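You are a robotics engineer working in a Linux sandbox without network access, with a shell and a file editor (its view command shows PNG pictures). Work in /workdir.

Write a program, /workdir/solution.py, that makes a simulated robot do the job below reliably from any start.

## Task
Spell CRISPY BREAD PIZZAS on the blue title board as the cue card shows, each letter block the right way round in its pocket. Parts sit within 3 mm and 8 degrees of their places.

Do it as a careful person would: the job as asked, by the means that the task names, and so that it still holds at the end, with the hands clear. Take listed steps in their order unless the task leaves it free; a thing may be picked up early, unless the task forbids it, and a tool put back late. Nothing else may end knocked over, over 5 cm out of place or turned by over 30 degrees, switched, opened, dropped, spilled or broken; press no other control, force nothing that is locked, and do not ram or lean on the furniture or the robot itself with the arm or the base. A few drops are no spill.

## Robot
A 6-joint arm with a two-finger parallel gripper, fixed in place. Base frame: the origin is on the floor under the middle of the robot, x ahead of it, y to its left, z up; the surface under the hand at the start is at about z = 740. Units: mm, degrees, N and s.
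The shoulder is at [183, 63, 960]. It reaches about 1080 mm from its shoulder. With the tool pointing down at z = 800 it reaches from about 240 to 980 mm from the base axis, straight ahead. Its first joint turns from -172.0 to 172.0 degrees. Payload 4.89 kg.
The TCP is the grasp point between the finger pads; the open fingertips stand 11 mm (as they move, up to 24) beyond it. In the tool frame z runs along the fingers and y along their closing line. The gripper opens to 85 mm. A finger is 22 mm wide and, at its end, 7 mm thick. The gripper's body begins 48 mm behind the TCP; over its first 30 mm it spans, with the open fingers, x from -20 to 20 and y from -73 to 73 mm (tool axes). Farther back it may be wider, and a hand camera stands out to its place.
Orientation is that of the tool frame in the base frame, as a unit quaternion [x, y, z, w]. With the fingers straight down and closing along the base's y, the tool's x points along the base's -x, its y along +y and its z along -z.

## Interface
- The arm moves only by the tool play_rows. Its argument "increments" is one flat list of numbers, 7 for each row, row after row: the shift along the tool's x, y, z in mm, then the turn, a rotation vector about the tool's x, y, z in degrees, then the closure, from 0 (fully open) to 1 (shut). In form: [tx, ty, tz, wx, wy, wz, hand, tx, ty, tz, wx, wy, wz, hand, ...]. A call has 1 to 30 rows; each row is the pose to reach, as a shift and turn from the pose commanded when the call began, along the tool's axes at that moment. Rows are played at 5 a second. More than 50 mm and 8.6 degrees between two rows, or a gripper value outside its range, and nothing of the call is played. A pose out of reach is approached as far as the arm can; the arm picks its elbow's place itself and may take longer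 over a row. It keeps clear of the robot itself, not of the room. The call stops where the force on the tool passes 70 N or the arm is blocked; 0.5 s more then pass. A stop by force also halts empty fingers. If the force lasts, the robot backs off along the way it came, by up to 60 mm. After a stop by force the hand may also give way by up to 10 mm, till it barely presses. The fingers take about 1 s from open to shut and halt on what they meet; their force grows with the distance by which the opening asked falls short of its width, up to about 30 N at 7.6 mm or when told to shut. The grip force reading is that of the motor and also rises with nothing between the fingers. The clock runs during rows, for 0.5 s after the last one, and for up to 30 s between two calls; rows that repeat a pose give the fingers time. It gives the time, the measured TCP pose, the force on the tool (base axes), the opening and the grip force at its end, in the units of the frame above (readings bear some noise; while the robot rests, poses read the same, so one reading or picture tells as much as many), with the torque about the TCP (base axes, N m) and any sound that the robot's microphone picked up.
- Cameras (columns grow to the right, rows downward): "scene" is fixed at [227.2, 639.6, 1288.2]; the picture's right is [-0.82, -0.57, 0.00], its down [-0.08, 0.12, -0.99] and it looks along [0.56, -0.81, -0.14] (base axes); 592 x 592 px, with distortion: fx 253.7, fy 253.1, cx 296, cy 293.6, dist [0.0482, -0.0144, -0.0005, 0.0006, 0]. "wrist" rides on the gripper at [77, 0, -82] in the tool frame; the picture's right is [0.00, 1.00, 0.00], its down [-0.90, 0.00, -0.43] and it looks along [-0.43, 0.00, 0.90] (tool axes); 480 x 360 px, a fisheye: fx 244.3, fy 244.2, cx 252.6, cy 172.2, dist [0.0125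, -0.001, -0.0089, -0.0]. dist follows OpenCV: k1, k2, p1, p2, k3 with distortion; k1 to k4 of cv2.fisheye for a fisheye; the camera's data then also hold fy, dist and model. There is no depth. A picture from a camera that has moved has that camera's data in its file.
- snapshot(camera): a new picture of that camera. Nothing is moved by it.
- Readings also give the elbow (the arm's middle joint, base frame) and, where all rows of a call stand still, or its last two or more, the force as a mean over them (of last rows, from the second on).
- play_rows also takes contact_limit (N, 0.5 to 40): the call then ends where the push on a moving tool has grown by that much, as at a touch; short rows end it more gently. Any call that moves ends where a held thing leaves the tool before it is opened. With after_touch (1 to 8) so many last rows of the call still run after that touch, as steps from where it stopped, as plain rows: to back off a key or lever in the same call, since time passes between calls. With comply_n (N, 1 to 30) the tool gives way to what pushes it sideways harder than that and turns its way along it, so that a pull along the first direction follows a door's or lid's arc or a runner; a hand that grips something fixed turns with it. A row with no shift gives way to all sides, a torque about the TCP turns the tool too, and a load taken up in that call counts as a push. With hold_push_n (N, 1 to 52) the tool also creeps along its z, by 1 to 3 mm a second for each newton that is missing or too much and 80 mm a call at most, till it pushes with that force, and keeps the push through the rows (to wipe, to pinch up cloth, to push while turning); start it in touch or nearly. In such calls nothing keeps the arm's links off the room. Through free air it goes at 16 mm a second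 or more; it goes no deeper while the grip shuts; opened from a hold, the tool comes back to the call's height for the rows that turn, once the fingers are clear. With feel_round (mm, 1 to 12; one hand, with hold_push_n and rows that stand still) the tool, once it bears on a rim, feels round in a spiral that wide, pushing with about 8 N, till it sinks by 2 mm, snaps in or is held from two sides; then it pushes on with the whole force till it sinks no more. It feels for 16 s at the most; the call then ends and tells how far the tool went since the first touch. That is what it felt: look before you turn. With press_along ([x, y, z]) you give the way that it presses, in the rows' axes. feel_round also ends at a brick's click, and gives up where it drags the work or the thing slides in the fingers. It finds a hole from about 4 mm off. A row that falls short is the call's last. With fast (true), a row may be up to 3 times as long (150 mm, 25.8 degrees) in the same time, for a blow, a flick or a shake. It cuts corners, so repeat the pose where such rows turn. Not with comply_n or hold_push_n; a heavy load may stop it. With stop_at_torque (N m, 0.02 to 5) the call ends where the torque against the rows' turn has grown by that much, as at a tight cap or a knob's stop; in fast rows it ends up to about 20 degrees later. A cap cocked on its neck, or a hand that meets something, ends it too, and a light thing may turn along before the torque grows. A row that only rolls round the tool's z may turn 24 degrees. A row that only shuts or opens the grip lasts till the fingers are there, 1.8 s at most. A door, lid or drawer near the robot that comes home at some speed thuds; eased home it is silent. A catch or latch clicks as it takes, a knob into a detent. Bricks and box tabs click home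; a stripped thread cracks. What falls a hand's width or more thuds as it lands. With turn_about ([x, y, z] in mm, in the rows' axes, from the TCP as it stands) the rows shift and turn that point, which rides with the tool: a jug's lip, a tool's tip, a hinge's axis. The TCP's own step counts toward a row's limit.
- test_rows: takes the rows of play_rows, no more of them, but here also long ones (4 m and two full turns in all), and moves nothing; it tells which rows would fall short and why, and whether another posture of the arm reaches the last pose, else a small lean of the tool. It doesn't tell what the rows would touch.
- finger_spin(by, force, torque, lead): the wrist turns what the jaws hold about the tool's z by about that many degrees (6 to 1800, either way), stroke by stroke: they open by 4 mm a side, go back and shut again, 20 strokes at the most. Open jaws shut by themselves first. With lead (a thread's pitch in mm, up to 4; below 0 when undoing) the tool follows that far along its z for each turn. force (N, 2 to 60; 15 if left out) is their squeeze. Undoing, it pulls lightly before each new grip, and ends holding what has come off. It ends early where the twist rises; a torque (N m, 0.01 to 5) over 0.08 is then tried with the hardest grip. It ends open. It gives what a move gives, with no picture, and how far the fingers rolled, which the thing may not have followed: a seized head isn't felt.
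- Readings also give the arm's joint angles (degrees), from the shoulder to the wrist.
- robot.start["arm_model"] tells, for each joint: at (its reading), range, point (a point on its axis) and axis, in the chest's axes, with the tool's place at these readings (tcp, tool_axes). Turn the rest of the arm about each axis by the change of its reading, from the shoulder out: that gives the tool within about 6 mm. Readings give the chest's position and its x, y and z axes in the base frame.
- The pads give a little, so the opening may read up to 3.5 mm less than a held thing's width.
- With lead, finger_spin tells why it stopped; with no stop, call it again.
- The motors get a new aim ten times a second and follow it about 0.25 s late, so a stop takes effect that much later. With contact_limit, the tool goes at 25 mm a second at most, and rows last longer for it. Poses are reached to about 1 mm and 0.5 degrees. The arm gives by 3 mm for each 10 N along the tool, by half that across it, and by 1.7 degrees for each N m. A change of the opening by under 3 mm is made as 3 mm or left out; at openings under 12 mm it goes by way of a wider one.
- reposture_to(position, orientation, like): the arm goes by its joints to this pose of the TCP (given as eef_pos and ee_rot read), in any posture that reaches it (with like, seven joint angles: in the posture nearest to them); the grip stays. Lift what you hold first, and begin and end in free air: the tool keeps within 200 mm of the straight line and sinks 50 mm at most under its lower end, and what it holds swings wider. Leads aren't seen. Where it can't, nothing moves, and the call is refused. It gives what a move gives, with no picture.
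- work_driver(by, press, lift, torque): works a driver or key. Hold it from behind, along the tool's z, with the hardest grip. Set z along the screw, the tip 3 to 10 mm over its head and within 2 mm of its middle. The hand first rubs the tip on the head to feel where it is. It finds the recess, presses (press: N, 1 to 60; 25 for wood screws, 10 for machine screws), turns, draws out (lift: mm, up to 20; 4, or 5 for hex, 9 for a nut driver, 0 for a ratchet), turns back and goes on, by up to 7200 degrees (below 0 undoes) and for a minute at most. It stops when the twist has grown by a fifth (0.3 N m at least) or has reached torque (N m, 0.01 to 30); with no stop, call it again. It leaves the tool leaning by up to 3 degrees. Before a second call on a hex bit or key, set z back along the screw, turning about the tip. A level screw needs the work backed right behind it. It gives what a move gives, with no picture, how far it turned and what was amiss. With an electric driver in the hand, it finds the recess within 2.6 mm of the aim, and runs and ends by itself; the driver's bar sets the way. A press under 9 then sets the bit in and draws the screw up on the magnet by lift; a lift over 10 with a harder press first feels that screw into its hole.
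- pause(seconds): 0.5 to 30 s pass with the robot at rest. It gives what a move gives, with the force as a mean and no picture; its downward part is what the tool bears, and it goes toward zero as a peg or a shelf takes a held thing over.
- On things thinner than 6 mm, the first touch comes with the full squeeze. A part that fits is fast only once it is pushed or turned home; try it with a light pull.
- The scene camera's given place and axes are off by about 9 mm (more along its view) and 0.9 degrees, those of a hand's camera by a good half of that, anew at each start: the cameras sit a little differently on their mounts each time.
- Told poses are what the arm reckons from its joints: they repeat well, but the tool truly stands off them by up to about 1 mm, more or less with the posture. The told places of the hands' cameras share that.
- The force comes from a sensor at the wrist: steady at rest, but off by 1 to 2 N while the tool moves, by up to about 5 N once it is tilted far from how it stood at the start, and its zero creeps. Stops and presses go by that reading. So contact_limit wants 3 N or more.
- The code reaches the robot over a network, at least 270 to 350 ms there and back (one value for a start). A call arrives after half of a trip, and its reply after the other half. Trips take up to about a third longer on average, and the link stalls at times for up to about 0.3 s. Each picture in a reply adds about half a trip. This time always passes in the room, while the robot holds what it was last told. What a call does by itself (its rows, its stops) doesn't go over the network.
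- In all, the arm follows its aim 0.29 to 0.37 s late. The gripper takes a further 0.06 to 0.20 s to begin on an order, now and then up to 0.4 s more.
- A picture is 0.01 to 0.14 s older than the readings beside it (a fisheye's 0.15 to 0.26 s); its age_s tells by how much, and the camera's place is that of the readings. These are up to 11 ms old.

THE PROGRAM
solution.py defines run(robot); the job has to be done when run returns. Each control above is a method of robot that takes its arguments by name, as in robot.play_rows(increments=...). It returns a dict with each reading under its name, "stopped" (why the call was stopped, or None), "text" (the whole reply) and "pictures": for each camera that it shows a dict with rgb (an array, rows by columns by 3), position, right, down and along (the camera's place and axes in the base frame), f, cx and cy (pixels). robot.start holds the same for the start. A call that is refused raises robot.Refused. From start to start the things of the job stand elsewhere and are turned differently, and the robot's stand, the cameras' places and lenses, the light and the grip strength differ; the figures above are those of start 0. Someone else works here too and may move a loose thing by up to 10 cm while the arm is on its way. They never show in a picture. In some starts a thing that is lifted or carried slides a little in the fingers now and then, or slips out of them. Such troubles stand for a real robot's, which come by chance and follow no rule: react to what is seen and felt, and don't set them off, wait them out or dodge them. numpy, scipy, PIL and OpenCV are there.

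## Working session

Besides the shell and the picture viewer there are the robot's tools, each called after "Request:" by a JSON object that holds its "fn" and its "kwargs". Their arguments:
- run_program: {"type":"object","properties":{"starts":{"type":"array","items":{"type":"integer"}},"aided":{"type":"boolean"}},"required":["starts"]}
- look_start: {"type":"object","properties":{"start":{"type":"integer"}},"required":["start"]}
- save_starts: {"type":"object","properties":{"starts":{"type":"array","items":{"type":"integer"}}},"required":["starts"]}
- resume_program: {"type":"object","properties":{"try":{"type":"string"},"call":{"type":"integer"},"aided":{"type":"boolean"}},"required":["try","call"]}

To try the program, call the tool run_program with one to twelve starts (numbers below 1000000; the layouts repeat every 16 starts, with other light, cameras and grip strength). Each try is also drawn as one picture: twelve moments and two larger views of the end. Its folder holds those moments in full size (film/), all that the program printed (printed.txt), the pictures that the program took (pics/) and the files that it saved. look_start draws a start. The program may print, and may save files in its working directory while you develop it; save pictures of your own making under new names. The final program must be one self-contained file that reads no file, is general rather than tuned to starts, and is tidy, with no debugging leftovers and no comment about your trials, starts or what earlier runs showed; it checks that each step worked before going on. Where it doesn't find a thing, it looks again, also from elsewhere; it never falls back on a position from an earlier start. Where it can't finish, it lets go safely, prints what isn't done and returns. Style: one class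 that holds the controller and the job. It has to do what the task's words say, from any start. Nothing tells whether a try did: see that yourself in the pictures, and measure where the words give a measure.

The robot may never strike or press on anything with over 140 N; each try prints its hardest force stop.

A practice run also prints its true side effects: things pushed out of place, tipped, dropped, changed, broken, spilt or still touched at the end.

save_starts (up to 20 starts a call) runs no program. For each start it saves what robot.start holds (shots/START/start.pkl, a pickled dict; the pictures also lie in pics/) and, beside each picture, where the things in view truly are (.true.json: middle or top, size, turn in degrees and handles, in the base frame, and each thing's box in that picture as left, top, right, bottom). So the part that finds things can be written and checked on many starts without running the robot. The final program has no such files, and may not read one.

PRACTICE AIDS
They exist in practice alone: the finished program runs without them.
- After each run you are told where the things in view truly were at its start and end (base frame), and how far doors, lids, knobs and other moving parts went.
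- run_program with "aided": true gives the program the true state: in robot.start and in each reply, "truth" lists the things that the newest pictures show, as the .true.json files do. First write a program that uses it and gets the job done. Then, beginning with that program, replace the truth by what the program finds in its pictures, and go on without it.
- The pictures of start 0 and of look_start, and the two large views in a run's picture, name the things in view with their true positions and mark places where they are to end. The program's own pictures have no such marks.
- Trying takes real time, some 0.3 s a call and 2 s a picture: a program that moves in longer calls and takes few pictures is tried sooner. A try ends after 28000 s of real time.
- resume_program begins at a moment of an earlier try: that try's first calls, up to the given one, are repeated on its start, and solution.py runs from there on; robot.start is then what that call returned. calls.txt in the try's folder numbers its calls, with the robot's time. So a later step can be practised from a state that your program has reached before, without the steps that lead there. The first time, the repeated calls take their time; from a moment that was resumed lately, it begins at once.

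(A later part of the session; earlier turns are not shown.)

```bash
cd /workdir && cat src/d_job.py; cat dev_tail.py; cat lg.py; cat replay.py; cat t_common.py
```

```text
    # ---------------------------------------------------------------- getting ready

    def find_board(self):
        """Look for the board near where it last was, and then from all over the table."""
        lookouts = [((x, y), OVERVIEW) for x, y in ((600, 0), (550, -320), (550, 320), (420, 0), (720, -150))]
        if self.board is not None:
            lookouts.insert(0, (self.board[:2, 3], SEARCH_LOOK))
        for point, height in lookouts:
            self.go_look(point, height, 0)
            view = self.look()
            self.black_out(view)
            fit = self.search_board(view)
            if fit is not None:
                return self.put_board(fit[0])
        raise RuntimeError("the title board is not in sight")

    def go_overview(self, yaw=0, aside=0):
        x, y = self.board[:2, 3]
        self.go_look((min(x - 60, 700), y + aside), OVERVIEW, yaw)

    def find_card(self):
        """Find the cue card, which the hand has to keep clear of."""
        for yaw in (0, 25, -25):
            self.go_overview(yaw)
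            if self.fit_card(self.look()):
                return

    def view_board(self, offset, height, yaw):
        """A picture of the board with the edges found in it, or None."""
        self.go_look(self.board[:2, 3] + offset, height, yaw)
        view = self.look()
        self.black_out(view)
        fit = self.search_board(view)
        if fit is None:
            return None
        self.put_board(fit[0])
        return view, fit[1]

    def adjust_mount(self, shots):
        """Solve for the camera's mount and the board's pose; False if the pictures disagree."""
        def board(x):
            return pose([x[6], x[7], self.top], UP * x[8])

        def misfits(x):
            return [self.misfit(view, board(x), seen, view.told @ pose(x[:3], x[3:6]))[seen.fits]
                    for view, seen in shots]

        if None in shots:
            return False
        start = np.r_[between(np.eye(4), self.mount), self.board[:2, 3], heading(self.board[:3, 0])]
        x = least_squares(lambda x: np.concatenate(misfits(x) + [x[:3] / 20, x[3:6] / 2]), start,
                          loss="soft_l1", f_scale=0.3).x
        if max(np.median(np.abs(errors)) for errors in misfits(x)) > 0.8:
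            return False
        self.mount, self.board = pose(x[:3], x[3:6]), board(x)
        return True

    def touch_board(self):
        """Feel the height of the board's face beside its short row of pockets."""
        gap = 2 * BLOCK_HALF[0]
        spots = [apply(self.board, (side * (BOARD_HALF[0] - 18), ROW_Y[1], 0)) for side in (-1, 1)]
        for spot, turn in product(sorted(spots, key=norm), (0, 180)):
            tool = pointing_down(spot + UP * np.interp(gap, *TIP_AT_GAP), heading(self.board[:3, 0]) + turn)
            tool = self.leaned(raised(tool, PASS), spot + UP * PASS)
            if self.reaches(tool) and self.clearance(raised(tool, 12 - PASS), gap) > 5:
                self.travel(tool, gap)
                touched = self.descend(raised(tool, -PASS - 12), TOUCH) is not None
                if touched:
                    self.top = self.hand(self.tool(), gap)[:, 2].min()
                self.rise()
                return touched
        return False

    def calibrate(self):
        """Find how the camera sits on the hand from pictures of the board and a touch on it."""
        for _ in range(4):
            top = self.top
            shots = [self.view_board(*view) for view in CALIBRATION_VIEWS[:-1]]
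            if (self.adjust_mount(shots) and self.touch_board()
                    and self.adjust_mount(shots + [self.view_board(*CALIBRATION_VIEWS[-1])])):
                return
            self.top = top
            self.find_board()
        raise RuntimeError("the camera could not be calibrated on the board")

    # ------------------------------------------------------------------ finding blocks

    def missing(self):
        """How many of the blocks that are still needed have no known place."""
        known = Counter(block.letter for block in self.blocks + [self.held] if block)
        needed = Counter(POCKETS[i][0] for i in self.open_pockets())
        return max(0, sum((needed - known).values()) - known[None])

    def search_places(self):
        """Places and camera directions from which to look for missing blocks, the likeliest first."""
        if self.lost is not None:
            facing = self.facing()
            yield from ((self.lost, facing + turn) for turn in (0, 120, -120))
            yield self.board[:3, 3], 0
        for yaw, aside in ((0, 0), (-40, -200), (40, 200)):
            self.go_overview(yaw, aside)
            if not aside:
                self.fit_card(self.look())
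            self.observe()
            leads = np.float32((self.chart == LEAD) & self.over_table())
            for _ in range(10):
                if leads.sum() < 2:
                    break
                point = self.cells.reshape(-1, 3)[cv2.GaussianBlur(leads, (0, 0), 9).argmax()]
                leads[apart(self.cells, point) < 110] = 0
                yield point, yaw
            if not aside:
                yield self.board[:3, 3], 0
            if not aside and self.lost is not None:
                table = self.cells[self.over_table()]
                for angle in np.radians(range(0, 360, 60)) if len(table) else ():
                    wanted = self.lost + 150 * np.array([np.cos(angle), np.sin(angle), 0])
                    yield table[apart(table, wanted).argmin()], 0

    def search(self):
        """Look round until every block that is still needed has been seen."""
        for count, (point, yaw) in enumerate(self.search_places()):
            try:
                self.go_look(point, SEARCH_LOOK - 30 * (self.lost is not None), yaw)
            except RuntimeError:
                self.rise()
                continue
            view = self.observe(tipped_near=point)
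            if self.missing() and self.lost is not None and count >= 2:
                self.note_blank(view, point, 130)
            if not self.missing():
                return True
        return False

    def look_closely(self, block, yaw):
        """The block as a close look shows it, or None if it is no longer loose at that place."""
        middle = block.pose[:3, 3]
        for turn in (0, 60, -60):
            self.go_look(middle, CLOSE_LOOK, yaw + turn, AROUND)
            view = self.observe(tipped_near=middle)
            for seen in view.loose:
                if self.overlaps(seen, [block]):
                    return seen
            blank = self.note_blank(view, middle, 20) if block.letter is None else None
            if blank is not None:
                return blank
            if all(known is not block for known in self.blocks):
                break
        self.blocks = [known for known in self.blocks if known is not block]
        self.lost = middle
        return None

    # ------------------------------------------------------------------ planning grips

    def insertion(self, grip, index):
        """The tool pose that seats a block held by grip, or None if there is no room or reach."""
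        seat = self.seat(index)
        if any(box_distance(lattice(seat), b.pose, BLOCK_HALF).min() < 1 for b in self.blocks
               if apart(b.pose[:3, 3], seat[:3, 3]) > 6):
            return None
        hover = raised(seat, POCKET_DEPTH + CARRY)
        tool = self.leaned(hover @ inv(grip), apply(hover, -UP * BLOCK_HALF[2]), 24)
        if not self.reaches(tool) or abs(grip[1, 1]) < 0.9:
            return None
        tool = raised(tool, self.top - POCKET_DEPTH - underside(tool @ grip))
        return tool if self.clearance(raised(tool, 2.5), SNUG) > 0 else None

    def resting_place(self, grip, spots, max_turn=180):
        """The pose in which a block held by grip can be put on the table, face up if possible."""
        closing = inv(grip)[:3, 1]
        axis = np.eye(3)[np.abs(closing).argmax()]
        for turn in (angle for angle in (0, 90, -90, 180) if abs(angle) <= max_turn):
            lying = pose(turn=axis * turn)
            if tilt(-(lying @ inv(grip))[:3, 2]) > MAX_TILT:
                continue
            for spot, yaw in product(spots, sorted(range(-180, 180, 30), key=abs)):
                rest = pose([*spot[:2], self.table - underside(lying)],
                            UP * (heading(self.board[:3, 0]) + yaw)) @ lying
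                tool = rest @ inv(grip)
                if (self.reaches(tool, -6) and self.reaches(self.lifted(tool, grip=grip))
                        and self.clearance(tool, AROUND, target=SimpleNamespace(pose=rest)) > 1):
                    return rest
        return None

    def grips(self, block):
        """Every way to come at a block from above, the most upright and deepest first."""
        stances = [(0, block.pose)]
        if 5 < tilt(block.pose[:3, 2]) < 35:
            stances.append((12, frame(block.pose[:3, 3], block.pose[:3, 0], UP)))
        options = []
        for (cost, stance), side, pitch in product(stances, (180, 0, 90, 270), range(-180, 180, 5)):
            hand = pose(turn=UP * side) @ pose(turn=(0, 180 + pitch, 0))
            axes = (stance @ hand)[:3, :3]
            if tilt(-axes[:, 2]) > MAX_TILT or abs(axes[2, 1]) > 0.6:
                continue
            for depth, gap in product((0.5, -1.5, -3.5, -5.5), (AROUND, SNUG)):
                place = hand @ pose(UP * (depth - np.interp(2 * BLOCK_HALF[0], *TIP_AT_GAP)))
                options.append(SimpleNamespace(
                    tool=stance @ place, grip=inv(place), gap=gap, side=side, pitch=abs(pitch),
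                    cost=cost + 0.6 * tilt(-axes[:, 2]) + 0.5 * abs(pitch) - 3 * depth + AROUND - gap))
        return sorted(options, key=lambda option: option.cost)

    def plan_grip(self, block):
        """The best grip on a block: one that can seat it, else one that can lay it out better."""
        pockets = self.open_pockets(block.letter) if block.letter else []
        spots = self.free_spots(block.pose[:3, 3])
        options = [option for option in self.grips(block)
                   if not any(is_near(option.tool, failed, 6, 12) for failed in self.failed_grips)]
        for option in options:
            option.room = None
        for margin, max_turn in [*product((2.0, 0.3), (None, 0, 90)), *product((0.3, -2.5), (0, 90, 180))]:
            for option in options:
                if max_turn is None and (option.side % 180 or option.pitch > 20):
                    continue
                if option.pitch > (max_turn or 0) + MAX_TILT:
                    continue
                if option.room is None:
                    reached = self.reaches(option.tool) and self.reaches(self.lifted(option.tool), 2)
                    option.room = self.clearance(option.tool, option.gap, target=block) if reached else -99
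                if option.room < margin:
                    continue
                if (any(self.insertion(option.grip, i) is not None for i in pockets) if max_turn is None
                        else self.resting_place(option.grip, spots, max_turn) is not None):
                    return option
        return None

    # ------------------------------------------------------------------- moving blocks

    def pick(self, block, plan):
        """Look at a block closely, grip it and lift it."""
        block = self.look_closely(block, self.facing(plan.tool))
        plan = self.plan_grip(block) if block is not None else None
        if plan is None:
            return
        if plan.gap != self.gap:
            self.set_gap(plan.gap)
        early = self.descend(plan.tool, TOUCH)
        if early is None or early < 3:
            self.set_gap(SQUEEZE)
            if abs(self.reading["finger_gap"] - 2 * BLOCK_HALF[0]) < 3.5:
                self.blocks = [known for known in self.blocks if known is not block]
                grip = inv(self.tool()) @ plan.tool @ plan.grip
                self.held = SimpleNamespace(letter=block.letter, pose=pose(grip[:3, 3] * (1, 0, 1)))
                self.held.pose[:3, :3] = plan.grip[:3, :3]
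                return self.rise()
            self.set_gap(plan.gap)
        self.failed_grips.append(plan.tool)
        raise RuntimeError(f"the grip on block {block.letter} failed")

    def release(self, gap):
        """Open the fingers and lift them clear; the block is noted where it was let go."""
        block = SimpleNamespace(letter=self.held.letter, pose=self.tool() @ self.held.pose)
        self.held = None
        self.blocks.append(block)
        self.set_gap(gap)
        self.rise()
        return block

    def choose_pocket(self):
        """An open pocket for the held block and the tool pose that seats it there."""
        for index in self.open_pockets(self.held.letter) if self.held.letter else ():
            tool = self.insertion(self.held.pose, index)
            if tool is not None:
                return index, tool
        return None, None

    def hover(self):
        """Hold the block over its pocket until a picture confirms both; None if that cannot be."""
        for _ in range(5):
            index, tool = self.choose_pocket()
            if index is None:
                break
            self.travel(raised(tool, POCKET_DEPTH + CARRY))
            view = self.observe()
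            if not view.shows_board:
                self.find_board()
            elif not view.shows_held:
                break
            else:
                index, aimed = self.choose_pocket()
                if index is not None and is_near(tool, aimed, 8, 6):
                    return index, aimed
        return None, None

    def deliver(self):
        """Seat the held block in its pocket, or else lay it out on the table for a new grip."""
        for nudge in NUDGES:
            index, tool = self.hover()
            if index is None:
                break
            self.descend(pose(self.board[:3, :2] @ nudge) @ raised(tool, -2.5), SEAT_PUSH)
            if underside(self.tool() @ self.held.pose) < self.top - POCKET_DEPTH / 2:
                self.release(SNUG)
                if index not in self.observe(tipped_near=tool[:3, 3]).seated:
                    self.check_pocket(index)
                return
            self.rise()
        self.set_down()

    def set_down(self):
        """Put the held block on a free spot of the table."""
        for _ in range(4):
            rest = self.resting_place(self.held.pose, self.free_spots(self.aim[:3, 3]))
            if rest is None:
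                break
            before = rest @ inv(self.held.pose)
            self.travel(self.lifted(before))
            self.observe()
            tool = rest @ inv(self.held.pose)
            if not is_near(before, tool, 8, 6) or self.clearance(self.lifted(tool, -30), AROUND) < 0:
                continue
            height = self.descend(raised(tool, -10), TOUCH)
            if height is not None and height < 22:
                self.release(AROUND)
                return
            self.rise()
            self.chart[apart(self.cells, rest[:3, 3]) < 30] = COVERED
        raise RuntimeError("there is no place to put a block down")

    def check_pocket(self, index):
        """Look closely at a pocket; the pockets that the picture shows rightly filled."""
        middle = self.seat(index)[:3, 3]
        for turn in (0, 90):
            self.go_look(middle, CLOSE_LOOK, heading(self.board[:3, 0]) + 180 + turn)
            self.filled.discard(index)
            view = self.observe(tipped_near=middle)
            if not view.shows_board:
                self.find_board()
            elif index in view.seated:
                return view.seated
            middle = self.seat(index)[:3, 3]
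        self.lost = middle
        return set()

    # ------------------------------------------------------------------------- the job

    def next_block(self):
        """The block to move next and a grip for it: strays first, then the title in reading order."""
        needed = [POCKETS[i][0] for i in self.open_pockets()]
        strays = [b for b in self.blocks if b.letter is None or self.on_board(b)]
        wanted = sorted((b for b in self.blocks if b.letter in needed),
                        key=lambda b: (needed.index(b.letter), apart(b.pose[:3, 3], self.aim[:3, 3])))
        for block in strays + wanted:
            plan = self.plan_grip(block)
            if plan is not None:
                return block, plan
        return None, None

    def inspect(self):
        """Look at every pocket once more; True if the whole title stands."""
        unchecked = set(self.filled)
        while unchecked:
            index = min(unchecked)
            unchecked -= self.check_pocket(index) | {index}
        return not self.open_pockets()

    def spell(self):
        """Take one step after another until the title stands, recovering from setbacks."""
        setbacks = given_up = 0
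        for _ in range(MAX_STEPS):
            try:
                if self.held:
                    self.deliver()
                    continue
                if self.missing() > given_up and not self.search():
                    given_up = self.missing()
                block, plan = self.next_block()
                if block is not None:
                    self.pick(block, plan)
                elif not self.open_pockets():
                    if self.inspect():
                        return
                else:
                    setbacks += MAX_SETBACKS // 3
                    given_up, self.failed_grips, self.blocks = 0, [], []
            except (RuntimeError, self.robot.Refused) as setback:
                print("Setback:", setback)
                setbacks += 1
                self.back_off()
            if setbacks >= MAX_SETBACKS:
                return

    def back_off(self):
        """Get the hand clear after a setback."""
        try:
            self.rise()
        except (RuntimeError, self.robot.Refused) as setback:
            print("Setback:", setback)

    def let_go(self):
        """Put down a block that is still held, on a free spot or else right below."""
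        try:
            self.set_down()
        except RuntimeError:
            if self.held:
                self.descend(raised(self.aim, self.table - underside(self.aim @ self.held.pose) - 3), TOUCH)
                self.release(SNUG)

    def run(self):
        try:
            self.find_board()
            self.find_card()
            self.calibrate()
            self.spell()
        except (RuntimeError, self.robot.Refused) as trouble:
            print("Stopped:", trouble)
        try:
            if self.held:
                self.let_go()
            self.rise()
            if self.board is not None:
                self.go_overview()
        except (RuntimeError, self.robot.Refused) as trouble:
            print("Could not park the arm:", trouble)
        empty = [f"{POCKETS[i][0]} (pocket {i + 1})" for i in self.open_pockets()]
        print("Not done: " + ", ".join(empty) if empty else "The title is laid.")


def run(robot):
    Speller(robot).run()


# ---- development wrapper
import pickle as _pk, time as _tm, functools as _ft
_LOG = open('log.txt', 'w'); _REC = []; _depth = [0]
np.set_printoptions(precision=1, suppress=True, linewidth=200)
def _log(*a): print('  ' * _depth[0], *a, file=_LOG, flush=True)
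def _fmt(v):
    if isinstance(v, np.ndarray) and v.shape == (4, 4): return 'P(%s y%.1f t%.1f)' % (v[:3, 3], heading(v[:3, 0]), min(tilt(v[:3, 2]), 999))
    if isinstance(v, SimpleNamespace):
        if hasattr(v, 'rgb'): return 'view(board=%s held=%s seated=%s loose=%s)' % (v.shows_board, v.shows_held, sorted(v.seated), ''.join(b.letter for b in v.loose)) if hasattr(v, 'loose') else 'view'
        if hasattr(v, 'letter'): return '%s:%s' % (v.letter, _fmt(v.pose))
        if hasattr(v, 'pitch'): return 'grip(side %d pitch %d gap %d z %.1f room %.1f)' % (v.side, v.pitch, v.gap, norm(v.grip[:3, 3]), v.room)
        return 'ns'
    if isinstance(v, (tuple, list)): return '(' + ', '.join(map(_fmt, v[:4])) + ')'
    return '%.1f' % v if isinstance(v, float) else str(v)
def _wrap(name):
    f = getattr(Speller, name)
    @_ft.wraps(f)
    def g(self, *a, **k):
        big = name in _BIG
        if big: _log('>', name, _fmt(a))
        _depth[0] += big
        try: r = f(self, *a, **k)
        except BaseException as e:
            _depth[0] -= big; _log('!', name, repr(e)); raise
        _depth[0] -= big
        x = ''
        if name == 'observe':
            x = 'pic %d call %d' % (self.robot.pics, len(_REC))
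            if self.held: x += ' held %s %s' % (self.held.letter, between(pose([0, 0, 23], [0, 180, 0]) @ pose(turn=UP * 180 * (self.held.pose[1, 1] < 0)), self.held.pose))
            if r.shows_board: x += ' board ' + _fmt(self.board)
        if name == 'adjust_mount': x = '%s %s' % (between(np.eye(4), self.mount), _fmt(self.board))
        if name == 'touch_board': x = 'top %.2f' % self.top
        if name == 'fit_card': x = _fmt(self.card)
        if name == 'descend': x = 'err %s F %s' % (self.tool()[:3, 3] - a[0][:3, 3], self.reading['ft_force'])
        if not big or r is not None: _log(name, '->', _fmt(r), x)
        return r
    setattr(Speller, name, g)
_BIG = 'find_board calibrate search pick deliver set_down check_pocket inspect'.split()
for _n in _BIG + 'observe adjust_mount touch_board fit_card descend note_blank look_closely plan_grip release'.split(): _wrap(_n)
class _Rec:
    def __init__(s, r): s.r = r; s.start = r.start; s.Refused = r.Refused; s.pics = 0
    def play_rows(s, **k):
        o = s.r.play_rows(**k); _REC.append(('play', k, {a: b for a, b in o.items() if a not in ('pictures', 'text')}))
        if o['stopped'] and 'as much as was asked' not in o['stopped']: _log('STOP', len(_REC), o['stopped'], o['eef_pos'], o['ft_force'], o['finger_gap'])
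        return o
    def snapshot(s, **k):
        o = s.r.snapshot(**k); s.pics += 1; p = dict(o['pictures']['wrist']); p.pop('rgb')
        _REC.append(('snap', s.pics, dict(pictures=dict(wrist=p), truth=o.get('truth')))); return o
def run(robot):
    t = _tm.process_time(); sp = Speller(_Rec(robot))
    try: DEV(sp)
    finally:
        _log('cpu', round(_tm.process_time() - t), 'sim', sp.reading['time_s'], 'calls', len(_REC), 'pics', sp.robot.pics)
        _pk.dump(({k: v for k, v in robot.start.items() if k != 'pictures'}, _REC), open('rec.pkl', 'wb'))
def DEV(sp): sp.run()
import sys,re
full='-a' in sys.argv
for d in sys.argv[1:]:
    if d=='-a': continue
    print('=====',d); out=''
    for l in open(f'runs/{d}/log.txt'):
        l=l.rstrip()
        if 'plan_grip -> grip(side' in l and 'pitch 0 gap 44 z 23.0' in l: continue
        if 'look_closely ->' in l and 'None' not in l: continue
        if 'release ->' in l or '> deliver' in l or '> check_pocket' in l or 'check_pocket ->' in l: continue
        l=re.sub(r' board P\(.*','',l); l=l.replace('observe -> view','obs').replace('board=True','B').replace('board=False','-').replace('held=True','H').replace('held=False','-').replace('loose=','').replace('descend ->','down')
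        l=re.sub(r'seated=\[.*?\] ','',l); l=re.sub(r' err \[.*','',l); l=re.sub(r'> pick \(','> pick ',l)
        l=re.sub(r', grip\(.*','',l); l=re.sub(r' +',' ',l); l=l.replace(' call ','/').replace(' pic ','')
        out+=('\n' if l.strip().startswith(('> ','cpu')) else ' |')+l
    ok=[]
    for l in out.split('\n'):
        if not full and l.startswith(' > pick') and l.count('|')==5 and l.count('obs')==3 and 'down None |' in l: ok.append(l[8]+re.findall(r'down (\S+)',l)[-1]); continue
        if not full and l.startswith(' > calibrate') and l.count('|')==4 and 'False' not in l: l=' > cal'+l[l.rindex('| touch')+16:]
        if l: print(l)
    print(' plain:',' '.join(ok))
"""Replays a try with the program that made it and stores the controller's state before each picture."""
import pickle, sys, os, re, glob, copy, types, numpy as np, cv2
def pics_of(run): return sorted(glob.glob(f'/workdir/runs/{run}/pics/*_wrist.png'),key=lambda f:int(os.path.basename(f).split('_')[0]))[1:]
KEYS='reading aim gap mount top board card wood filled blocks held lost'.split()
def states(run):
    f=f'/workdir/runs/{run}/states.pkl'
    if os.path.exists(f): return pickle.load(open(f,'rb'))
    start,rec=pickle.load(open(f'/workdir/runs/{run}/rec.pkl','rb')); files=pics_of(run)
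    src=open(f'/workdir/runs/{run}/solution.py').read(); src=src.split('# ---- development wrapper')[0]
    M=types.ModuleType('m'); exec(compile(src,'old','exec'),M.__dict__); out={}
    class R:
        Refused=KeyError; i=0
        def play_rows(s,**k):
            r=rec[s.i]; s.i+=1; assert r[0]=='play',s.i; return r[2]
        def snapshot(s,**k):
            r=rec[s.i]; s.i+=1; assert r[0]=='snap',s.i
            out[r[1]]=dict(state=copy.deepcopy({k:getattr(sp,k) for k in KEYS}),shot=r[2]['pictures']['wrist'],file=files[r[1]-1],call=s.i,truth=r[2].get('truth'),next=[x[2] for x in rec[s.i:s.i+3] if x[0]=='play'])
            return dict(pictures=dict(wrist=dict(r[2]['pictures']['wrist'],rgb=cv2.imread(files[r[1]-1])[...,::-1])))
    r=R(); r.start=start; sp=M.Speller(r)
    try: sp.run()
    except (AssertionError,IndexError) as e: print('replay diverged',run,e)
    pickle.dump(out,open(f,'wb')); return out
def at(M,S,n,sp=None):
    e=S[n]
    class R:
        start=e['state']['reading']; Refused=KeyError
        def snapshot(s,**k): return dict(pictures=dict(wrist=dict(e['shot'],rgb=cv2.imread(e['file'])[...,::-1])))
    if sp is None: sp=M.Speller(R())
    sp.robot=R()
    for k,v in copy.deepcopy(e['state']).items(): setattr(sp,k,v)
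    return sp
if __name__=='__main__':
    for run in sys.argv[1:]: print(run,len(states(run)))
import pickle, glob, json, time, sys, types, numpy as np, cv2
np.set_printoptions(precision=2,suppress=True,linewidth=170)
def load_src(parts='ab'):
    src=''.join(open(f).read() for f in sorted(glob.glob('src/[%s]_*.py'%parts)))
    open('/tmp/core_t.py','w').write(src)
    m=types.ModuleType('core'); exec(compile(src,'/tmp/core_t.py','exec'),m.__dict__); return m
class Fake:
    def __init__(s,start): s.start=start
    def snapshot(s,camera): return s.snap
def view_of(sp,l):
    sp.robot.snap=l['snap']; sp.reading=l['move']; return sp.look()
def mount_of(M,run):
    m,b,G=pickle.load(open(f'cal_{run}.pkl','rb')); return M.pose(m[:3],m[3:6]),M.pose([b[0],b[1],762],[0,0,b[2]])
```

```bash
cd /workdir && ls runs && cat t6.py t7.py t8.py && python3 lg.py 007_start0 007_start1 007_start4 007_start15 2>&1 | cut -c1-900
```

```text
002_start1
003_start4
004_start1
004_start12
004_start3
004_start7
005_start1
006_start7
007_start0
007_start1
007_start15
007_start4
from t_common import *
import replay
M=load_src('abcd'); ims=[]; sp=None
for run,ns in (('007_start0',(21,24,43,56)),('007_start4',(19,47,59,79)),('007_start1',None),('007_start15',None)):
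    S=replay.states(run)
    if ns is None: ns=[n for n in S if S[n]['state']['held']][1:9:2]
    for n in ns:
        sp=replay.at(M,S,n,sp); v=sp.look(); sp.measure_held(v); W=v.tool@sp.held.pose
        c=sp.project(v,W[:3,3]).astype(int); x0,y0=c[0]-60,c[1]-45; k=4
        im=cv2.resize(np.clip(v.rgb[y0:y0+110,x0:x0+120,::-1]*1.3,0,255).astype(np.uint8),None,fx=k,fy=k,interpolation=cv2.INTER_CUBIC)
        E=sp.glyphs[sp.held.letter].edges
        seen=sp.find_edges(v,W,E,1.5,v.colour)
        for p,kd in zip(sp.project(v,M.apply(W,E.point)),E.kind):
            if kd!='ink': cv2.circle(im,tuple(np.int32((p-[x0,y0]+.5)*k)),1,(0,255,0),-1)
        for p,kd in zip(seen.px,seen.kind):
            if kd!='ink': cv2.circle(im,tuple(np.int32((p-[x0,y0]+.5)*k)),2,(255,0,255),-1)
        cv2.putText(im,f'{run[9:]}:{n}',(3,15),0,.5,(255,255,255)); ims.append(im)
cv2.imwrite('m.png',np.vstack([np.hstack(ims[i*4:i*4+4]) for i in range(4)]))
from t_common import *
import replay
M=load_src('abcd'); sp=None
runs=sys.argv[1:] or ['007_start0','007_start4','007_start1','007_start15']
for run in runs:
    S=replay.states(run); R=[]; F=[]
    for n in S:
        st=S[n]['state']
        if not st['held'] or S[n-1]['state']['held']: continue
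        sp=replay.at(M,S,n,sp); v=sp.look(); P=v.tool@sp.held.pose; L=sp.held.letter; E=sp.glyphs[L].edges
        if M.tilt(-sp.held.pose[:3,2])>3: continue
        W,seen=sp.fit(v,P,E,(3,2,1.5),(3,3,.02,.02,.02,3))
        g=lambda W:M.between(M.pose(sp.held.pose[:3,3],[0,180,0])@M.pose(turn=[0,0,180*(sp.held.pose[1,1]<0)]),np.linalg.inv(v.tool)@W)*np.array([1,1,1,1,1,1])*np.where(sp.held.pose[1,1]<0,[-1,-1,1,-1,-1,1],1)
        e=sp.misfit(v,W,seen)/seen.scale; q=M.apply(np.linalg.inv(v.tool)@W,seen.point)-(np.linalg.inv(v.tool)@W)[:3,3]
        med=lambda m:np.median(e[m]) if m.sum()>2 else np.nan
        k=seen.kind
        R.append([med(k=='ink'),med((k=='face')&(abs(q[:,1])>14)),med((k=='face')&(q[:,0]>14)),med((k=='face')&(q[:,0]<-14)),med((k=='side')&(q[:,2]>8)),med((k=='side')&(abs(q[:,1])>14))])
        W2=sp.fit(v,W,E,(2,1.5),(9,9,9,.02,.02,3))[0]; W3=sp.fit(v,W,E,(2,1.5),(9,9,9,.1,15,3))[0]
        F.append(np.r_[g(W)[[0,1,5]],g(W2)[2],g(W3)[[2,4]]])
        if abs(F[-1][3])>1.5 or abs(F[-1][0])>1.5 or abs(F[-1][5])>3: print('   ',n,L,F[-1])
    R=np.array(R);F=np.array(F); print(run,len(R),'bias mm ink,faceLR,crease,far,foot,vert',np.nanmedian(R,0),np.nanstd(R,0)); print('    x,y,yaw | z | z,pitch',np.median(F,0),F.std(0))
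from t_common import *
import replay
M=load_src('abcd'); sp=None
for run in sys.argv[1:] or ['007_start0','007_start4','007_start1','007_start15']:
    S=replay.states(run); R=[]
    for n in S:
        st=S[n]['state']
        if st['held'] or st['gap']!=44 or st['wood'] is None: continue
        sp=replay.at(M,S,n,sp); v=sp.look(); sp.black_out(v)
        ms=[m for m in sp.red_marks(v) if M.apart(m.place,v.tool[:3,3])<40 and sp.board_distance(m.place)>10]
        for m in ms:
            b=sp.read_mark(v,m,[M.UP])
            if b is None: print(run,n,'unread'); continue
            W=sp.fit(v,M.frame(b.pose[:3,3],b.pose[:3,0],M.UP),sp.glyphs[b.letter].edges,(1.5,),(9,9,9,.05,.05,9))[0]
            R.append((b.pose[2,3]-sp.top+9,W[2,3]-sp.top+9,M.tilt(b.pose[:3,2]),b.match))
    R=np.array(R); print(run,len(R),R[:,0].round(1),R[:,1].round(1),R[:,2].max(),R[:,3].min())
===== 007_start0
 > find_board () | fit_card -> True P([1029.4 -202.9 823. ] y-81.2 t60.0)
 > cal True top 761.77 | adjust_mount -> True [ 2.8 -1.6 -0.2 0.3 0.4 -0.1] P([ 796.2 -134.1 761.8] y-85.7 t0.0)
 > search () | fit_card -> True P([1022.3 -195.5 822.8] y-81.0 t60.0) | obs(B - )9/22 | obs(- - BRDCPZITEK)10/24 | obs(- - PZRASSAI)11/26 | obs(- - IZEKT)12/28 | obs(- - SAOIY)13/30 | search -> True
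 > pick S:P([ 761.2 -357.4 752.8] y-172.8 t0.0) | obs(- - PZRASS)23/65 | down None | obs(B H )24/70 held S [2.1 0.5 2. 0. 0. 0.6] | down 7.6 | obs(B H )25/74 held S [ 2. 0.6 2.1 -0. 0. 0.3] | down 3.9 | obs(B - )26/78
 > pick E:P([876.5 123.2 752.8] y170.1 t0.0) | obs(- - ZKET)39/124 | down None | obs(B H )40/129 held E [ 0.4 0.8 0.4 0. -0. -0.2] | down 3.0 | obs(B - I)41/133 | plan_grip -> None
 > pick A:P([ 822.7 -388. 752.8] y-88.6 t0.0) | obs(- - ISOAAZ)42/135 | down None | obs(B H )43/140 held A [ 0.2 0.6 0.8 0. -0. -0.2] | down 7.0 | obs(B H )44/144 held A [-0. 0.9 0.7 0. -0.1 -0.3] | down 6.7 | obs(B H )45/148 held A [-0.1 0.5 0.8 0. -0.1 -0.3] | down 8.0 | obs(B H )46/152 held A [ 0.2 0.5 0.9 0. -0.1 -0.2] | down 3.4 | obs(B - S)47/156 | plan_grip -> grip(side 0 pitch 15 gap 44 z 29.0 room -2.3)
 > pick S:P([ 842. -137.1 753.8] y-87.0 t19.4) | obs(B - )48/159 | look_closely -> None | plan_grip -> None
 > pick D:P([750.2 64.7 752.8] y-89.8 t0.0) | obs(- - TDP)49/162 | down None | obs(B H )50/167 held D [ 0.8 0.8 0.6 -0. -0. -0.1] | down 3.6 | obs(B - P)51/171 | plan_grip -> None | plan_grip -> None | plan_grip -> None
 > pick P:P([752. 186.8 752.8] y-79.7 t0.0) | obs(- - ZKP)52/173 | down None | obs(B H )53/178 held P [ 0.7 0.7 0.9 -0. 0. -0. ] | down 3.8 | obs(B - )54/182 | plan_grip -> None | plan_grip -> None | plan_grip -> None | plan_grip -> grip(side 0 pitch 10 gap 44 z 23.0 room 8.2)
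 > pick I:P([ 878.1 -484.3 752.8] y-10.2 t0.0) | obs(- - SOI)55/184 | plan_grip -> grip(side 0 pitch 10 gap 44 z 23.0 room 8.2) | down None | obs(B H )56/189 held I [-0.4 0.9 -0.3 0. 9.9 0.1] | down 6.8 | obs(B H )57/193 held I [-0.6 0.8 -0.1 0. 9.9 0.2] | down 7.9 | obs(B H )58/197 held I [-0.3 0.8 -0.3 0. 9.8 0.2] | down 8.0 | obs(B H )59/201 held I [-0.3 0.9 0.1 0. 9.8 0.3] | down 7.2 | obs(B H )60/205 held I [-0.7 1.2 0. 0.1 9.7 0.3] | down 8.6 | obs(B H )61/209 held I [-0.7 1.2 -0.2 0. 9.7 0.1] | down 7.9
 > set_down () | obs(- H )62/213 held I [ 3.4 0.6 -1.4 -0.6 -6.8 -0.3] | obs(- H )63/215 held I [ 0.3 0.7 -1.2 -0.6 10.5 -0.4] | obs(- H )64/217 held I [ 0.8 0.6 -2.3 -0.6 10.5 -0.7] | down 9.2 | plan_grip -> None | plan_grip -> None
 > pick I:P([626.3 -78. 747.9] y-85.6 t0.2) | obs(- - I)65/223 | down None | obs(B H )66/228 held I [-1.2 0.2 -1.1 -0. 0. -0.1] | down 6.2 | obs(B H )67/232 held I [-1.1 0.7 -0.7 -0. -0. -0.1] | down 6.3 | obs(B H )68/236 held I [-0.7 0.3 -0.7 -0. -0. -0. ] | down 8.3 | obs(B H )69/240 held I [-1.6 0.8 -1.5 0. -0. 0.1] | down 4.9 | obs(B - )70/244 | plan_grip -> None | plan_grip -> None
 > pick Z:P([813. 91.4 752.8] y3.8 t0.0) | obs(- - ZK)71/246 | down None | obs(B H )72/251 held Z [-1. 0.8 1. 0. 0. 0.5] | down 3.8 | obs(B - )73/255 | plan_grip -> None | plan_grip -> None
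 > pick Z:P([ 695.7 -381.4 752.8] y-172.5 t0.0) | obs(- - Z)74/257 | down None | obs(B H )75/262 held Z [ 1. 0.6 0.6 0. -0. 0. ] | down 6.9 | obs(B H )76/266 held Z [ 0.7 0.6 0.5 0. -0. -0.3] | down 2.9 | obs(B - )77/270 | plan_grip -> None | plan_grip -> None
 > pick A:P([ 756.4 -417.1 752.8] y164.5 t0.0) | obs(- - AS)78/272 | down None | obs(B H )79/277 held A [ 2. 0.6 1.7 0. -0. -0.1] | down 4.0 | obs(B - )80/281 | plan_grip -> None | plan_grip -> None
 > pick S:P([ 818.8 -453.5 752.8] y-81.6 t0.0) | obs(- - SO)81/283 | down None | obs(B H )82/288 held S [ 0.5 0.7 0.7 -0. 0. 0.4] | down 2.9 | obs(B - )83/292 | plan_grip -> None | plan_grip -> None
 > inspect () | obs(B - I)84/294 | obs(B - )85/296 | obs(B - )86/298 | inspect -> True
 cpu 38 sim 599.1 calls 299 pics 86
 plain: C4.0 R3.0 INone P3.3 Y3.9 B3.3 R3.3
===== 007_start1
 > find_board () | fit_card -> True P([ 900. -127.8 823. ] y-100.9 t60.0)
 > cal True top 761.85 | adjust_mount -> True [-4.4 -0.5 -5.6 0.3 0.3 -0. ] P([ 659.1 -183. 761.9] y-86.2 t0.0)
 > search () | fit_card -> True P([ 898.2 -129.5 822.9] y-100.6 t60.0) | obs(B - )9/22 | obs(- - RBPCDIZKET)10/24 | obs(- - PZRASASOYI)11/26 | search -> True
 > pick C:P([632.8 85.5 752.9] y-164.6 t0.0) | obs(- - BRDCPIEK)12/28 | down None | obs(B H )13/33 held C [-1. -0. -0.2 -0.1 3.9 -0.1] | down 7.0 | obs(B H )14/37 held C [ 0.3 -0.1 1.3 -0.1 3.8 -1.2] | down 6.6 | obs(B H )15/41 held C [ 0.3 0.2 1.1 -0.1 3.8 -1. ] | down 8.6 | obs(B H )16/45 held C [ 0.4 0.1 1.3 -0.1 3.7 -1.2] | down 4.5 | obs(B - )17/49
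 > pick I:P([693.3 123.8 752.9] y-93.3 t0.0) | obs(- - DTBZEIP)21/63 | down None | obs(B H )22/68 held I [-2.5 -0.2 -0.9 -1.2 5.5 -0.1] | down 6.1 | obs(B H )23/72 held I [-4.3 -0.4 -1.9 -2. 10.3 0.8] | down 5.4 | obs(B - I)24/76 | obs(B - I)25/78 | obs(B - IID)26/81 | plan_grip -> grip(side 180 pitch 10 gap 44 z 23.0 room 6.8)
 > pick I:P([ 696.8 -165.4 768.2] y-85.9 t11.8) | obs(B - I)27/84 | plan_grip -> grip(side 180 pitch 15 gap 44 z 23.0 room 7.9) | down None | obs(B H )28/89 held I [ -0.2 0.3 -3. 0. -15. -0.2] | down 7.3 | obs(B H )29/93 held I [ -0.4 0. -3.5 0. -15. -0.3] | down 7.6 | obs(B H )30/97 held I [ -0.5 -0.3 -3.5 0. -15. -0.3] | down 8.1 | obs(B H )31/101 held I [ -0.2 -0.2 -3.1 0. -15. -0.2] | down 3.3 | obs(B - )32/105
 > pick S:P([ 640.7 -401. 752.9] y-169.2 t0.0) | obs(- - PZRASSY)33/107 | down None | obs(B H )34/112 held S [-1.2 -0.2 -1. 0.3 4. -0.4] | down 7.1 | obs(B H )35/116 held S [ 1.2 -0. 1. 1.3 0.4 -0.4] | down 4.5 | obs(B - )36/120
 > pick P:P([ 579.3 -494.6 752.9] y-97.6 t0.0) | obs(- - RIPSZ)37/122 | down None | obs(B H )38/127 held P [-0.2 0.1 1. 0. 0. -0.3] | down 6.7 | obs(B H )39/131 held P [ 0.3 -0. 0.8 0. -0. -0.1] | down 3.3 | obs(B - )40/135
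 > pick R:P([ 641. -522.6 752.9] y-175.2 t0.0) | obs(- - ZRASI)47/159 | down None | obs(B H )48/164 held R [ 1.2 0. -0.5 0. 0. -0.7] | down 6.8 | obs(B H )49/168 held R [ 1. -0.1 -0.5 0. 0.1 -0.7] | down 6.8 | obs(B H )50/172 held R [ 1.1 -0.1 -0.5 0. 0.1 -0.8] | down 8.2 | obs(B H )51/176 held R [ 1.2 -0. -0.4 0. 0.1 -0.7] | down 3.5 | obs(B - )52/180
 > pick I:P([ 765.9 -520.1 752.9] y-6.4 t0.0) | obs(- - OIS)65/227 | down None | STOP 232 stopped in row 7: the held thing left the tool; the commanded pose is now the measured one [642.6, -258.7, 817.5] [-0.1, -0.6, 0.4] 17.7 | ! deliver RuntimeError('a block slipped out of the fingers')
 > search () | obs(B - ZAI)66/235 | search -> True | plan_grip -> None | plan_grip -> None
 > pick Z:P([ 578.5 -431.3 752.9] y-169.1 t0.0) | obs(- - Z)67/237 | down None | obs(B H )68/242 held Z [ 2.1 0. 1.1 0. 0. -0.2] | down 3.7 | obs(B - )69/246 | plan_grip -> None | plan_grip -> None
 > pick I:P([ 653.1 -287.8 776.7] y-177.6 t29.1) | obs(B - AI)73/261 | plan_grip -> grip(side 180 pitch 15 gap 44 z 29.0 room 2.5) | down None | obs(B H )74/267 held I [11.6 0.6 4.2 5.7 0.9 -2.2]
 > set_down () | obs(- H )75/269 held I [ 8.4 0.3 0.8 4.1 7.4 -1.8] | obs(- H )76/271 held I [ 9. 0. 0.7 3.3 3.8 -1.2] | down 10.1 | plan_grip -> None
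 > pick I:P([ 487.7 -113.8 749. ] y-86.6 t0.2) | obs(- - I)77/276 | down None | obs(B H )78/281 held I [-0.4 0.3 1.1 0. 0. -0.4] | down 7.0 | obs(B H )79/285 held I [-2.4 -0.1 -1. -0.4 3.5 0. ] | down 6.2 | obs(B H )80/289 held I [-1. 0.1 1.2 -0.4 3.5 -0.7] | down 7.1 | obs(B H )81/293 held I [ 0.7 0.5 2.5 2.3 0.7 -1.7] | down 5.4 | obs(B - )82/297 | plan_grip -> None
 > inspect () | obs(B - )89/321 | obs(B - )90/323 | obs(B - )91/325 | obs(B - )92/327 | inspect -> True
 cpu 25 sim 625.8 calls 328 pics 92
 plain: R4.0 Y5.3 B3.6 E3.7 A4.3 D4.4 P3.6 Z3.5 A3.6 S3.7
===== 007_start4
 > find_board () | fit_card -> True P([ 921. -174.6 823. ] y-78.8 t60.0)
 > cal True top 761.80 | adjust_mount -> True [ 1.8 -1.7 4.3 -0.4 -0.3 0.2] P([ 689.2 -113.5 761.8] y-91.1 t0.0)
 > search () | fit_card -> True P([ 921.6 -176. 822.8] y-79.0 t60.0) | obs(B - )9/22 | obs(- - RBPCDIZKET)10/24 | obs(- - PZRASSAIOY)11/26 | search -> True
 > pick I:P([736.7 184.3 752.8] y-94.9 t0.0) | obs(- - DBTZEIP)18/51 | down None | obs(B H )19/56 held I [-3.6 -0. -2.3 0.7 7.9 -0.8] | obs(B H )20/58 held I [-3.7 -0.1 -2.2 0.7 7.9 -0.7] | down 4.8 | obs(B - I)21/62 | obs(B - I)22/64 | obs(B - TID)23/67 | plan_grip -> grip(side 180 pitch 10 gap 44 z 23.0 room 6.1)
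 > pick I:P([728.8 -97.3 767.5] y-90.6 t11.3) | obs(B - I)24/70 | plan_grip -> grip(side 180 pitch 10 gap 44 z 23.0 room 7.4) | down None | obs(B H )25/75 held I [ -2.3 0.2 -2.3 0. -10. -0.1] | down 7.5 | obs(B H )26/79 held I [-2.1 -0.2 -2.1 -0. -9.9 0.1] | down 7.1 | obs(B H )27/83 held I [-1.4 0.4 -0.8 -0. -9.9 0.2] | down 8.5 | obs(B H )28/87 held I [-1.2 0.2 -0.9 -0. -9.8 0.3] | down 3.6 | obs(B - )29/91
 > pick B:P([600.5 85.6 752.8] y-90.2 t0.0) | obs(- - BDTZE)39/126 | down None | obs(B H D)40/131 held B [ 0.6 -0.3 0.5 0. 0. -0.2] | down 6.7 | obs(B H D)41/135 held B [ 0.7 -0.3 0.8 0. 0. -0.4] | down 3.5 | obs(B - D)42/139
 > pick R:P([ 553.7 -449.3 752.8] y163.5 t0.0) | obs(- - PZRAAI)43/141 | down None | obs(B H D)44/146 held R [ 2.1 -0.2 1.2 0. 0. -0.3] | down 3.4 | obs(B - RD)45/150 | plan_grip -> None
 > pick E:P([800.7 158.2 752.8] y174.1 t0.0) | obs(- - ZKET)46/152 | down None | obs(B H )47/157 held E [ 0.4 0. 2. -0. 0. -0.2] | down 3.9 | obs(B - )48/161 | plan_grip -> None
 > pick A:P([ 645.6 -382.8 752.8] y-105.6 t0.0) | obs(- - ISPOAAZ)49/163 | down None | obs(B H )50/168 held A [ 1.1 -0.4 1.6 0. -0. -0.6] | down 4.2 | obs(B - )51/172 | plan_grip -> None
 > pick D:P([678.1 92.7 752.8] y-85.7 t0.0) | obs(- - TD)52/174 | down None | obs(B H )53/179 held D [ 0.7 0.1 -0.1 0. -0. -0.3] | down 3.2 | obs(B - P)54/183 | plan_grip -> grip(side 180 pitch 0 gap 44 z 29.0 room -2.0)
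 > pick P:P([ 736.2 -159.8 752.7] y-95.4 t12.0) | obs(B - )55/185 | obs(B - )56/187 | obs(B - )57/189 | look_closely -> None | plan_grip -> None
 > pick P:P([ 503.5 -399.4 752.8] y-118.4 t0.0) | obs(- - IPSZ)58/191 | down None | obs(B H T)59/196 held P [ 0.2 0.1 -3.4 0. 0. -0.3] | down 6.2 | obs(B H )60/200 held P [-0.5 0. -3.6 0. 0. -0.5] | down 6.4 | obs(B H T)61/204 held P [ 0.1 -0.1 -3.5 0. 0. -0.5] | down 9.1 | obs(B H T)62/208 held P [-0.4 -0.2 -3.6 0. 0. -0.5] | down 3.1 | obs(B - T)63/212 | plan_grip -> None
 > pick I:P([ 671.6 -491.7 752.8] y-27.5 t0.0) | obs(- - OISA)64/216 | down None | obs(B H )65/223 held I [-2.3 -0.1 -2.1 -0.2 3.7 -0.3] | down 6.4 | obs(B H )66/227 held I [-5. 0. -3.3 0.6 9. -0.5] | down 4.2 | obs(B - I)67/231 | obs(B - I)68/233 | obs(B - I)69/236 | plan_grip -> grip(side 180 pitch 10 gap 44 z 23.0 room 7.3)
 > pick I:P([617.2 -58.6 768.7] y-90.5 t12.6) | obs(B - I)70/239 | plan_grip -> grip(side 180 pitch 10 gap 44 z 23.0 room 7.9) | down None | obs(B H )71/244 held I [-3.8 0. -3.2 0.3 -5.2 -0.4] | down 6.2 | obs(B H )72/248 held I [-3.8 -0.1 -3.1 0.3 -5.2 -0.3] | down 6.0 | obs(B H )73/252 held I [-4. -0.4 -3.1 0.3 -5.2 -0.4] | down 6.4 | obs(B H )74/256 held I [-3.7 -0.1 -3.3 0.3 -5.2 -0.5] | down 5.8 | obs(B H )75/260 held I [-3.7 -0.2 -2.9 0.3 -5.3 -0.5] | down 7.2 | obs(B H )76/264 held I [-3.8 -0. -3.1 0.3 -5.3 -0.4] | down 6.2
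 > set_down () | obs(- H )77/268 held I [-4.2 0.1 -3.4 0.3 -5.3 -0.5] | down 9.8 | plan_grip -> None
 > pick I:P([524.4 -60.1 748.6] y-91.1 t0.1) | obs(- - I)78/273 | down None | obs(B H )79/278 held I [-0.9 -0.3 -0.9 -0.2 -4.5 -0.1] | down 6.3 | obs(B H )80/282 held I [-0.3 0. 0.7 -0.6 2.6 0.1] | obs(B H )81/284 held I [-3.6 -0. -1.1 -0.2 9.8 -0.3] | obs(B H )82/286 held I [-0.4 -0.6 0.5 0. -0.7 -0.2] | obs(B H )83/288 held I [-0.7 0. -0.6 -0.2 -4.5 -0.2] | down 6.0 | obs(B H )84/292 held I [ 0.7 -0.3 1.4 -1.6 1.3 0.8] | obs(B H )85/294 held I [-0.1 -0.1 1.1 -1.6 1.3 0.2] | down 8.7 | obs(B H )86/298 held I [-0. -0.2 0.9 -1.6 1.3 0.4] | down 3.1 | obs(B - )87/302 | plan_grip -> None
 > pick Z:P([737.8 120.4 752.8] y8.0 t0.0) | obs(- - ZK)88/304 | down None | obs(B H )89/309 held Z [ 0.5 0.5 0.4 0. -0. -0.1] | down 3.0 | obs(B - )90/313 | plan_grip -> None
 > pick Z:P([ 528. -339. 752.8] y169.7 t0.0) | obs(- - Z)91/315 | down None | obs(B H )92/320 held Z [ 0.9 -0.3 0. -0. 0. -0.3] | down 3.3 | obs(B - )93/324 | plan_grip -> None
 > pick A:P([ 572.7 -389.9 752.8] y146.9 t0.0) | obs(- - ASO)94/326 | down None | obs(B H )95/331 held A [ 1.6 0.2 0.9 0. 0. -0.8] | down 3.4 | obs(B - A)96/335 | plan_grip -> grip(side 180 pitch 0 gap 44 z 27.0 room -1.1)
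 > pick A:P([ 680.8 -142.7 755.9] y-97.8 t17.5) | obs(B - )97/337 | look_closely -> None | plan_grip -> None
 > pick S:P([ 622.5 -444.4 752.8] y-97.7 t0.0) | obs(- - SO)98/339 | down None | obs(B H )99/344 held S [ 0.6 -0.2 0.1 -0. 0. 0.1] | down 3.7 | obs(B - )100/348 | plan_grip -> None
 > inspect () | obs(B - T)101/350 | obs(B - )102/352 | obs(B - )103/354 | obs(B - )104/356 | inspect -> True
 cpu 34 sim 708.1 calls 357 pics 104
 plain: C4.3 R4.1 S3.5 P4.0 Y3.4
===== 007_start15
 > find_board () | fit_card -> True P([1083.7 -184.5 823. ] y-83.7 t60.0)
 > cal True top 761.70 | adjust_mount -> True [ 1.2 4.3 2. -0.5 -0.1 -0.2] P([ 898.6 -176.5 761.7] y-86.3 t0.0)
 > search () | fit_card -> True P([1097.4 -182.1 822.7] y-83.6 t60.0) | obs(- - )9/22 | obs(- - PZRASSAOYI)10/24 | obs(- - BRDCPZITEK)11/26 | search -> True
 > search () | fit_card -> True P([1096.9 -182.4 822.7] y-83.9 t60.0) | obs(- - )19/51 | obs(- - BDPZITEK)20/53 | search -> True
 > pick I:P([914.2 127.2 752.7] y-100.0 t0.0) | obs(- - DTBZEIP)21/55 | down None | obs(B H )22/60 held I [-3.3 0.3 -2. 0.6 8.9 -0.4] | obs(B H )23/62 held I [ 1.3 0.7 1. 2.1 -0.2 -1.5] | obs(B H )24/64 held I [ 1.4 0.7 1.6 2.1 -0.2 -1.7] | down 4.7 | obs(B - )25/68
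 > pick S:P([ 784.4 -388.6 752.7] y-169.3 t0.0) | obs(- - PZSRASY)26/70 | look_closely -> None | plan_grip -> grip(side 0 pitch 25 gap 44 z 29.0 room 2.1)
 > pick S:P([ 761.2 -408.3 752.7] y-166.9 t0.0) | obs(- - ASASRZ)27/73 | plan_grip -> grip(side 0 pitch 25 gap 44 z 29.0 room 2.1) | down None | obs(B H )28/79 held S [ -1. 0.8 -4.1 2.4 -21.8 1.8] | down 4.5 | obs(B - )29/83
 > pick P:P([ 722.5 -481.9 752.7] y-97.9 t0.0) | obs(- - RIPSOZ)30/86 | down None | obs(B H )31/91 held P [ 1. 0.4 0.4 0. 0. -0.7] | down 2.9 | obs(B - )32/95 | plan_grip -> grip(side 180 pitch 10 gap 44 z 23.0 room 8.2)
 > pick Y:P([ 910.1 -388.9 752.7] y179.2 t0.0) | obs(- - ASOYI)33/97 | plan_grip -> grip(side 180 pitch 10 gap 44 z 23.0 room 8.2) | down None | obs(B H )34/102 held Y [ 1.4 0.3 1.5 -0. -10. 0.2] | down None | obs(B - )35/106
 > pick R:P([ 785.2 -508.4 752.7] y-176.1 t0.0) | obs(- - ZRASI)39/119 | down None | obs(B H D)40/124 held R [ 0.9 0.5 0.5 0. 0. -0.7] | down 3.0 | obs(B - D)41/128 | plan_grip -> grip(side 180 pitch 5 gap 44 z 23.0 room 9.1)
 > pick E:P([976.3 94.1 752.7] y169.2 t0.0) | obs(- - ZKET)42/130 | plan_grip -> grip(side 180 pitch 5 gap 44 z 23.0 room 9.1) | down None | obs(B H )43/135 held E [ 0.4 0.4 0.9 0. -5. -0.4] | down 6.8 | obs(B H )44/139 held E [ 0.6 0.3 0.8 0. -5. -0.3] | down 6.0 | obs(B H )45/143 held E [ 0.8 0.1 1.6 0. -5. -0.1] | down 7.2 | obs(B H )46/147 held E [ 0.9 0.3 1.5 0. -5. -0.2] | down 3.5 | obs(B - )47/151
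 > pick P:P([852.4 159.6 752.7] y-80.5 t0.0) | obs(- - KP)54/175 | down None | obs(B H )55/180 held P [ 1.2 0.5 1.1 0. 0. -0.4] | down 6.4 | obs(B H )56/184 held P [ 1.5 0.6 1.7 0. 0. -0.5] | down 3.8 | obs(B - )57/188 | plan_grip -> grip(side 180 pitch 20 gap 44 z 23.0 room 6.3)
 > pick I:P([ 908.7 -508.7 752.7] y-6.6 t0.0) | obs(- - IOS)58/191 | plan_grip -> grip(side 180 pitch 20 gap 44 z 23.0 room 6.3) | down None | obs(B H )59/198 held I [-4.9 0.2 1.4 -0.4 42.5 0.3] | obs(B H )60/200 held I [-2.8 -0. -0.9 -0.4 21.3 0.3] | obs(B H )61/202 held I [-4.5 -0. 1.3 -3.1 42.4 1. ]
 > set_down () | obs(- H )62/204 held I [-5.4 0.1 -0. -3.5 37.5 1.4] | down 11.1
 > pick A:P([ 783.4 -448.7 752.7] y167.7 t0.0) | obs(- - ASO)72/242 | down None | obs(B H )73/247 held A [ 1.4 0.6 1.3 0. 0. -0.7] | down 3.9 | obs(B - )74/251 | plan_grip -> grip(side 180 pitch 5 gap 44 z 23.0 room 9.1)
 > pick S:P([ 847.8 -481.5 752.7] y-77.4 t0.0) | obs(- - SO)75/253 | plan_grip -> grip(side 180 pitch 5 gap 44 z 23.0 room 9.1) | down None | obs(- H )76/258 held S [-1.5 -0.1 0.2 -1.3 8.9 0.6]
 > find_board () | obs(B H )78/262 held S [-0.3 0.2 1.4 -1.1 5. 0.7] | down None | obs(- - )79/266 | obs(B - )80/268
 > inspect () | obs(B - T)81/270 | obs(B - )82/272 | obs(B - )83/274 | obs(B - )84/276 | inspect -> True
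 cpu 18 sim 558.6 calls 277 pics 84
 plain: CNone RNone B4.3 ANone D4.4 INone ZNone Z5.4
```

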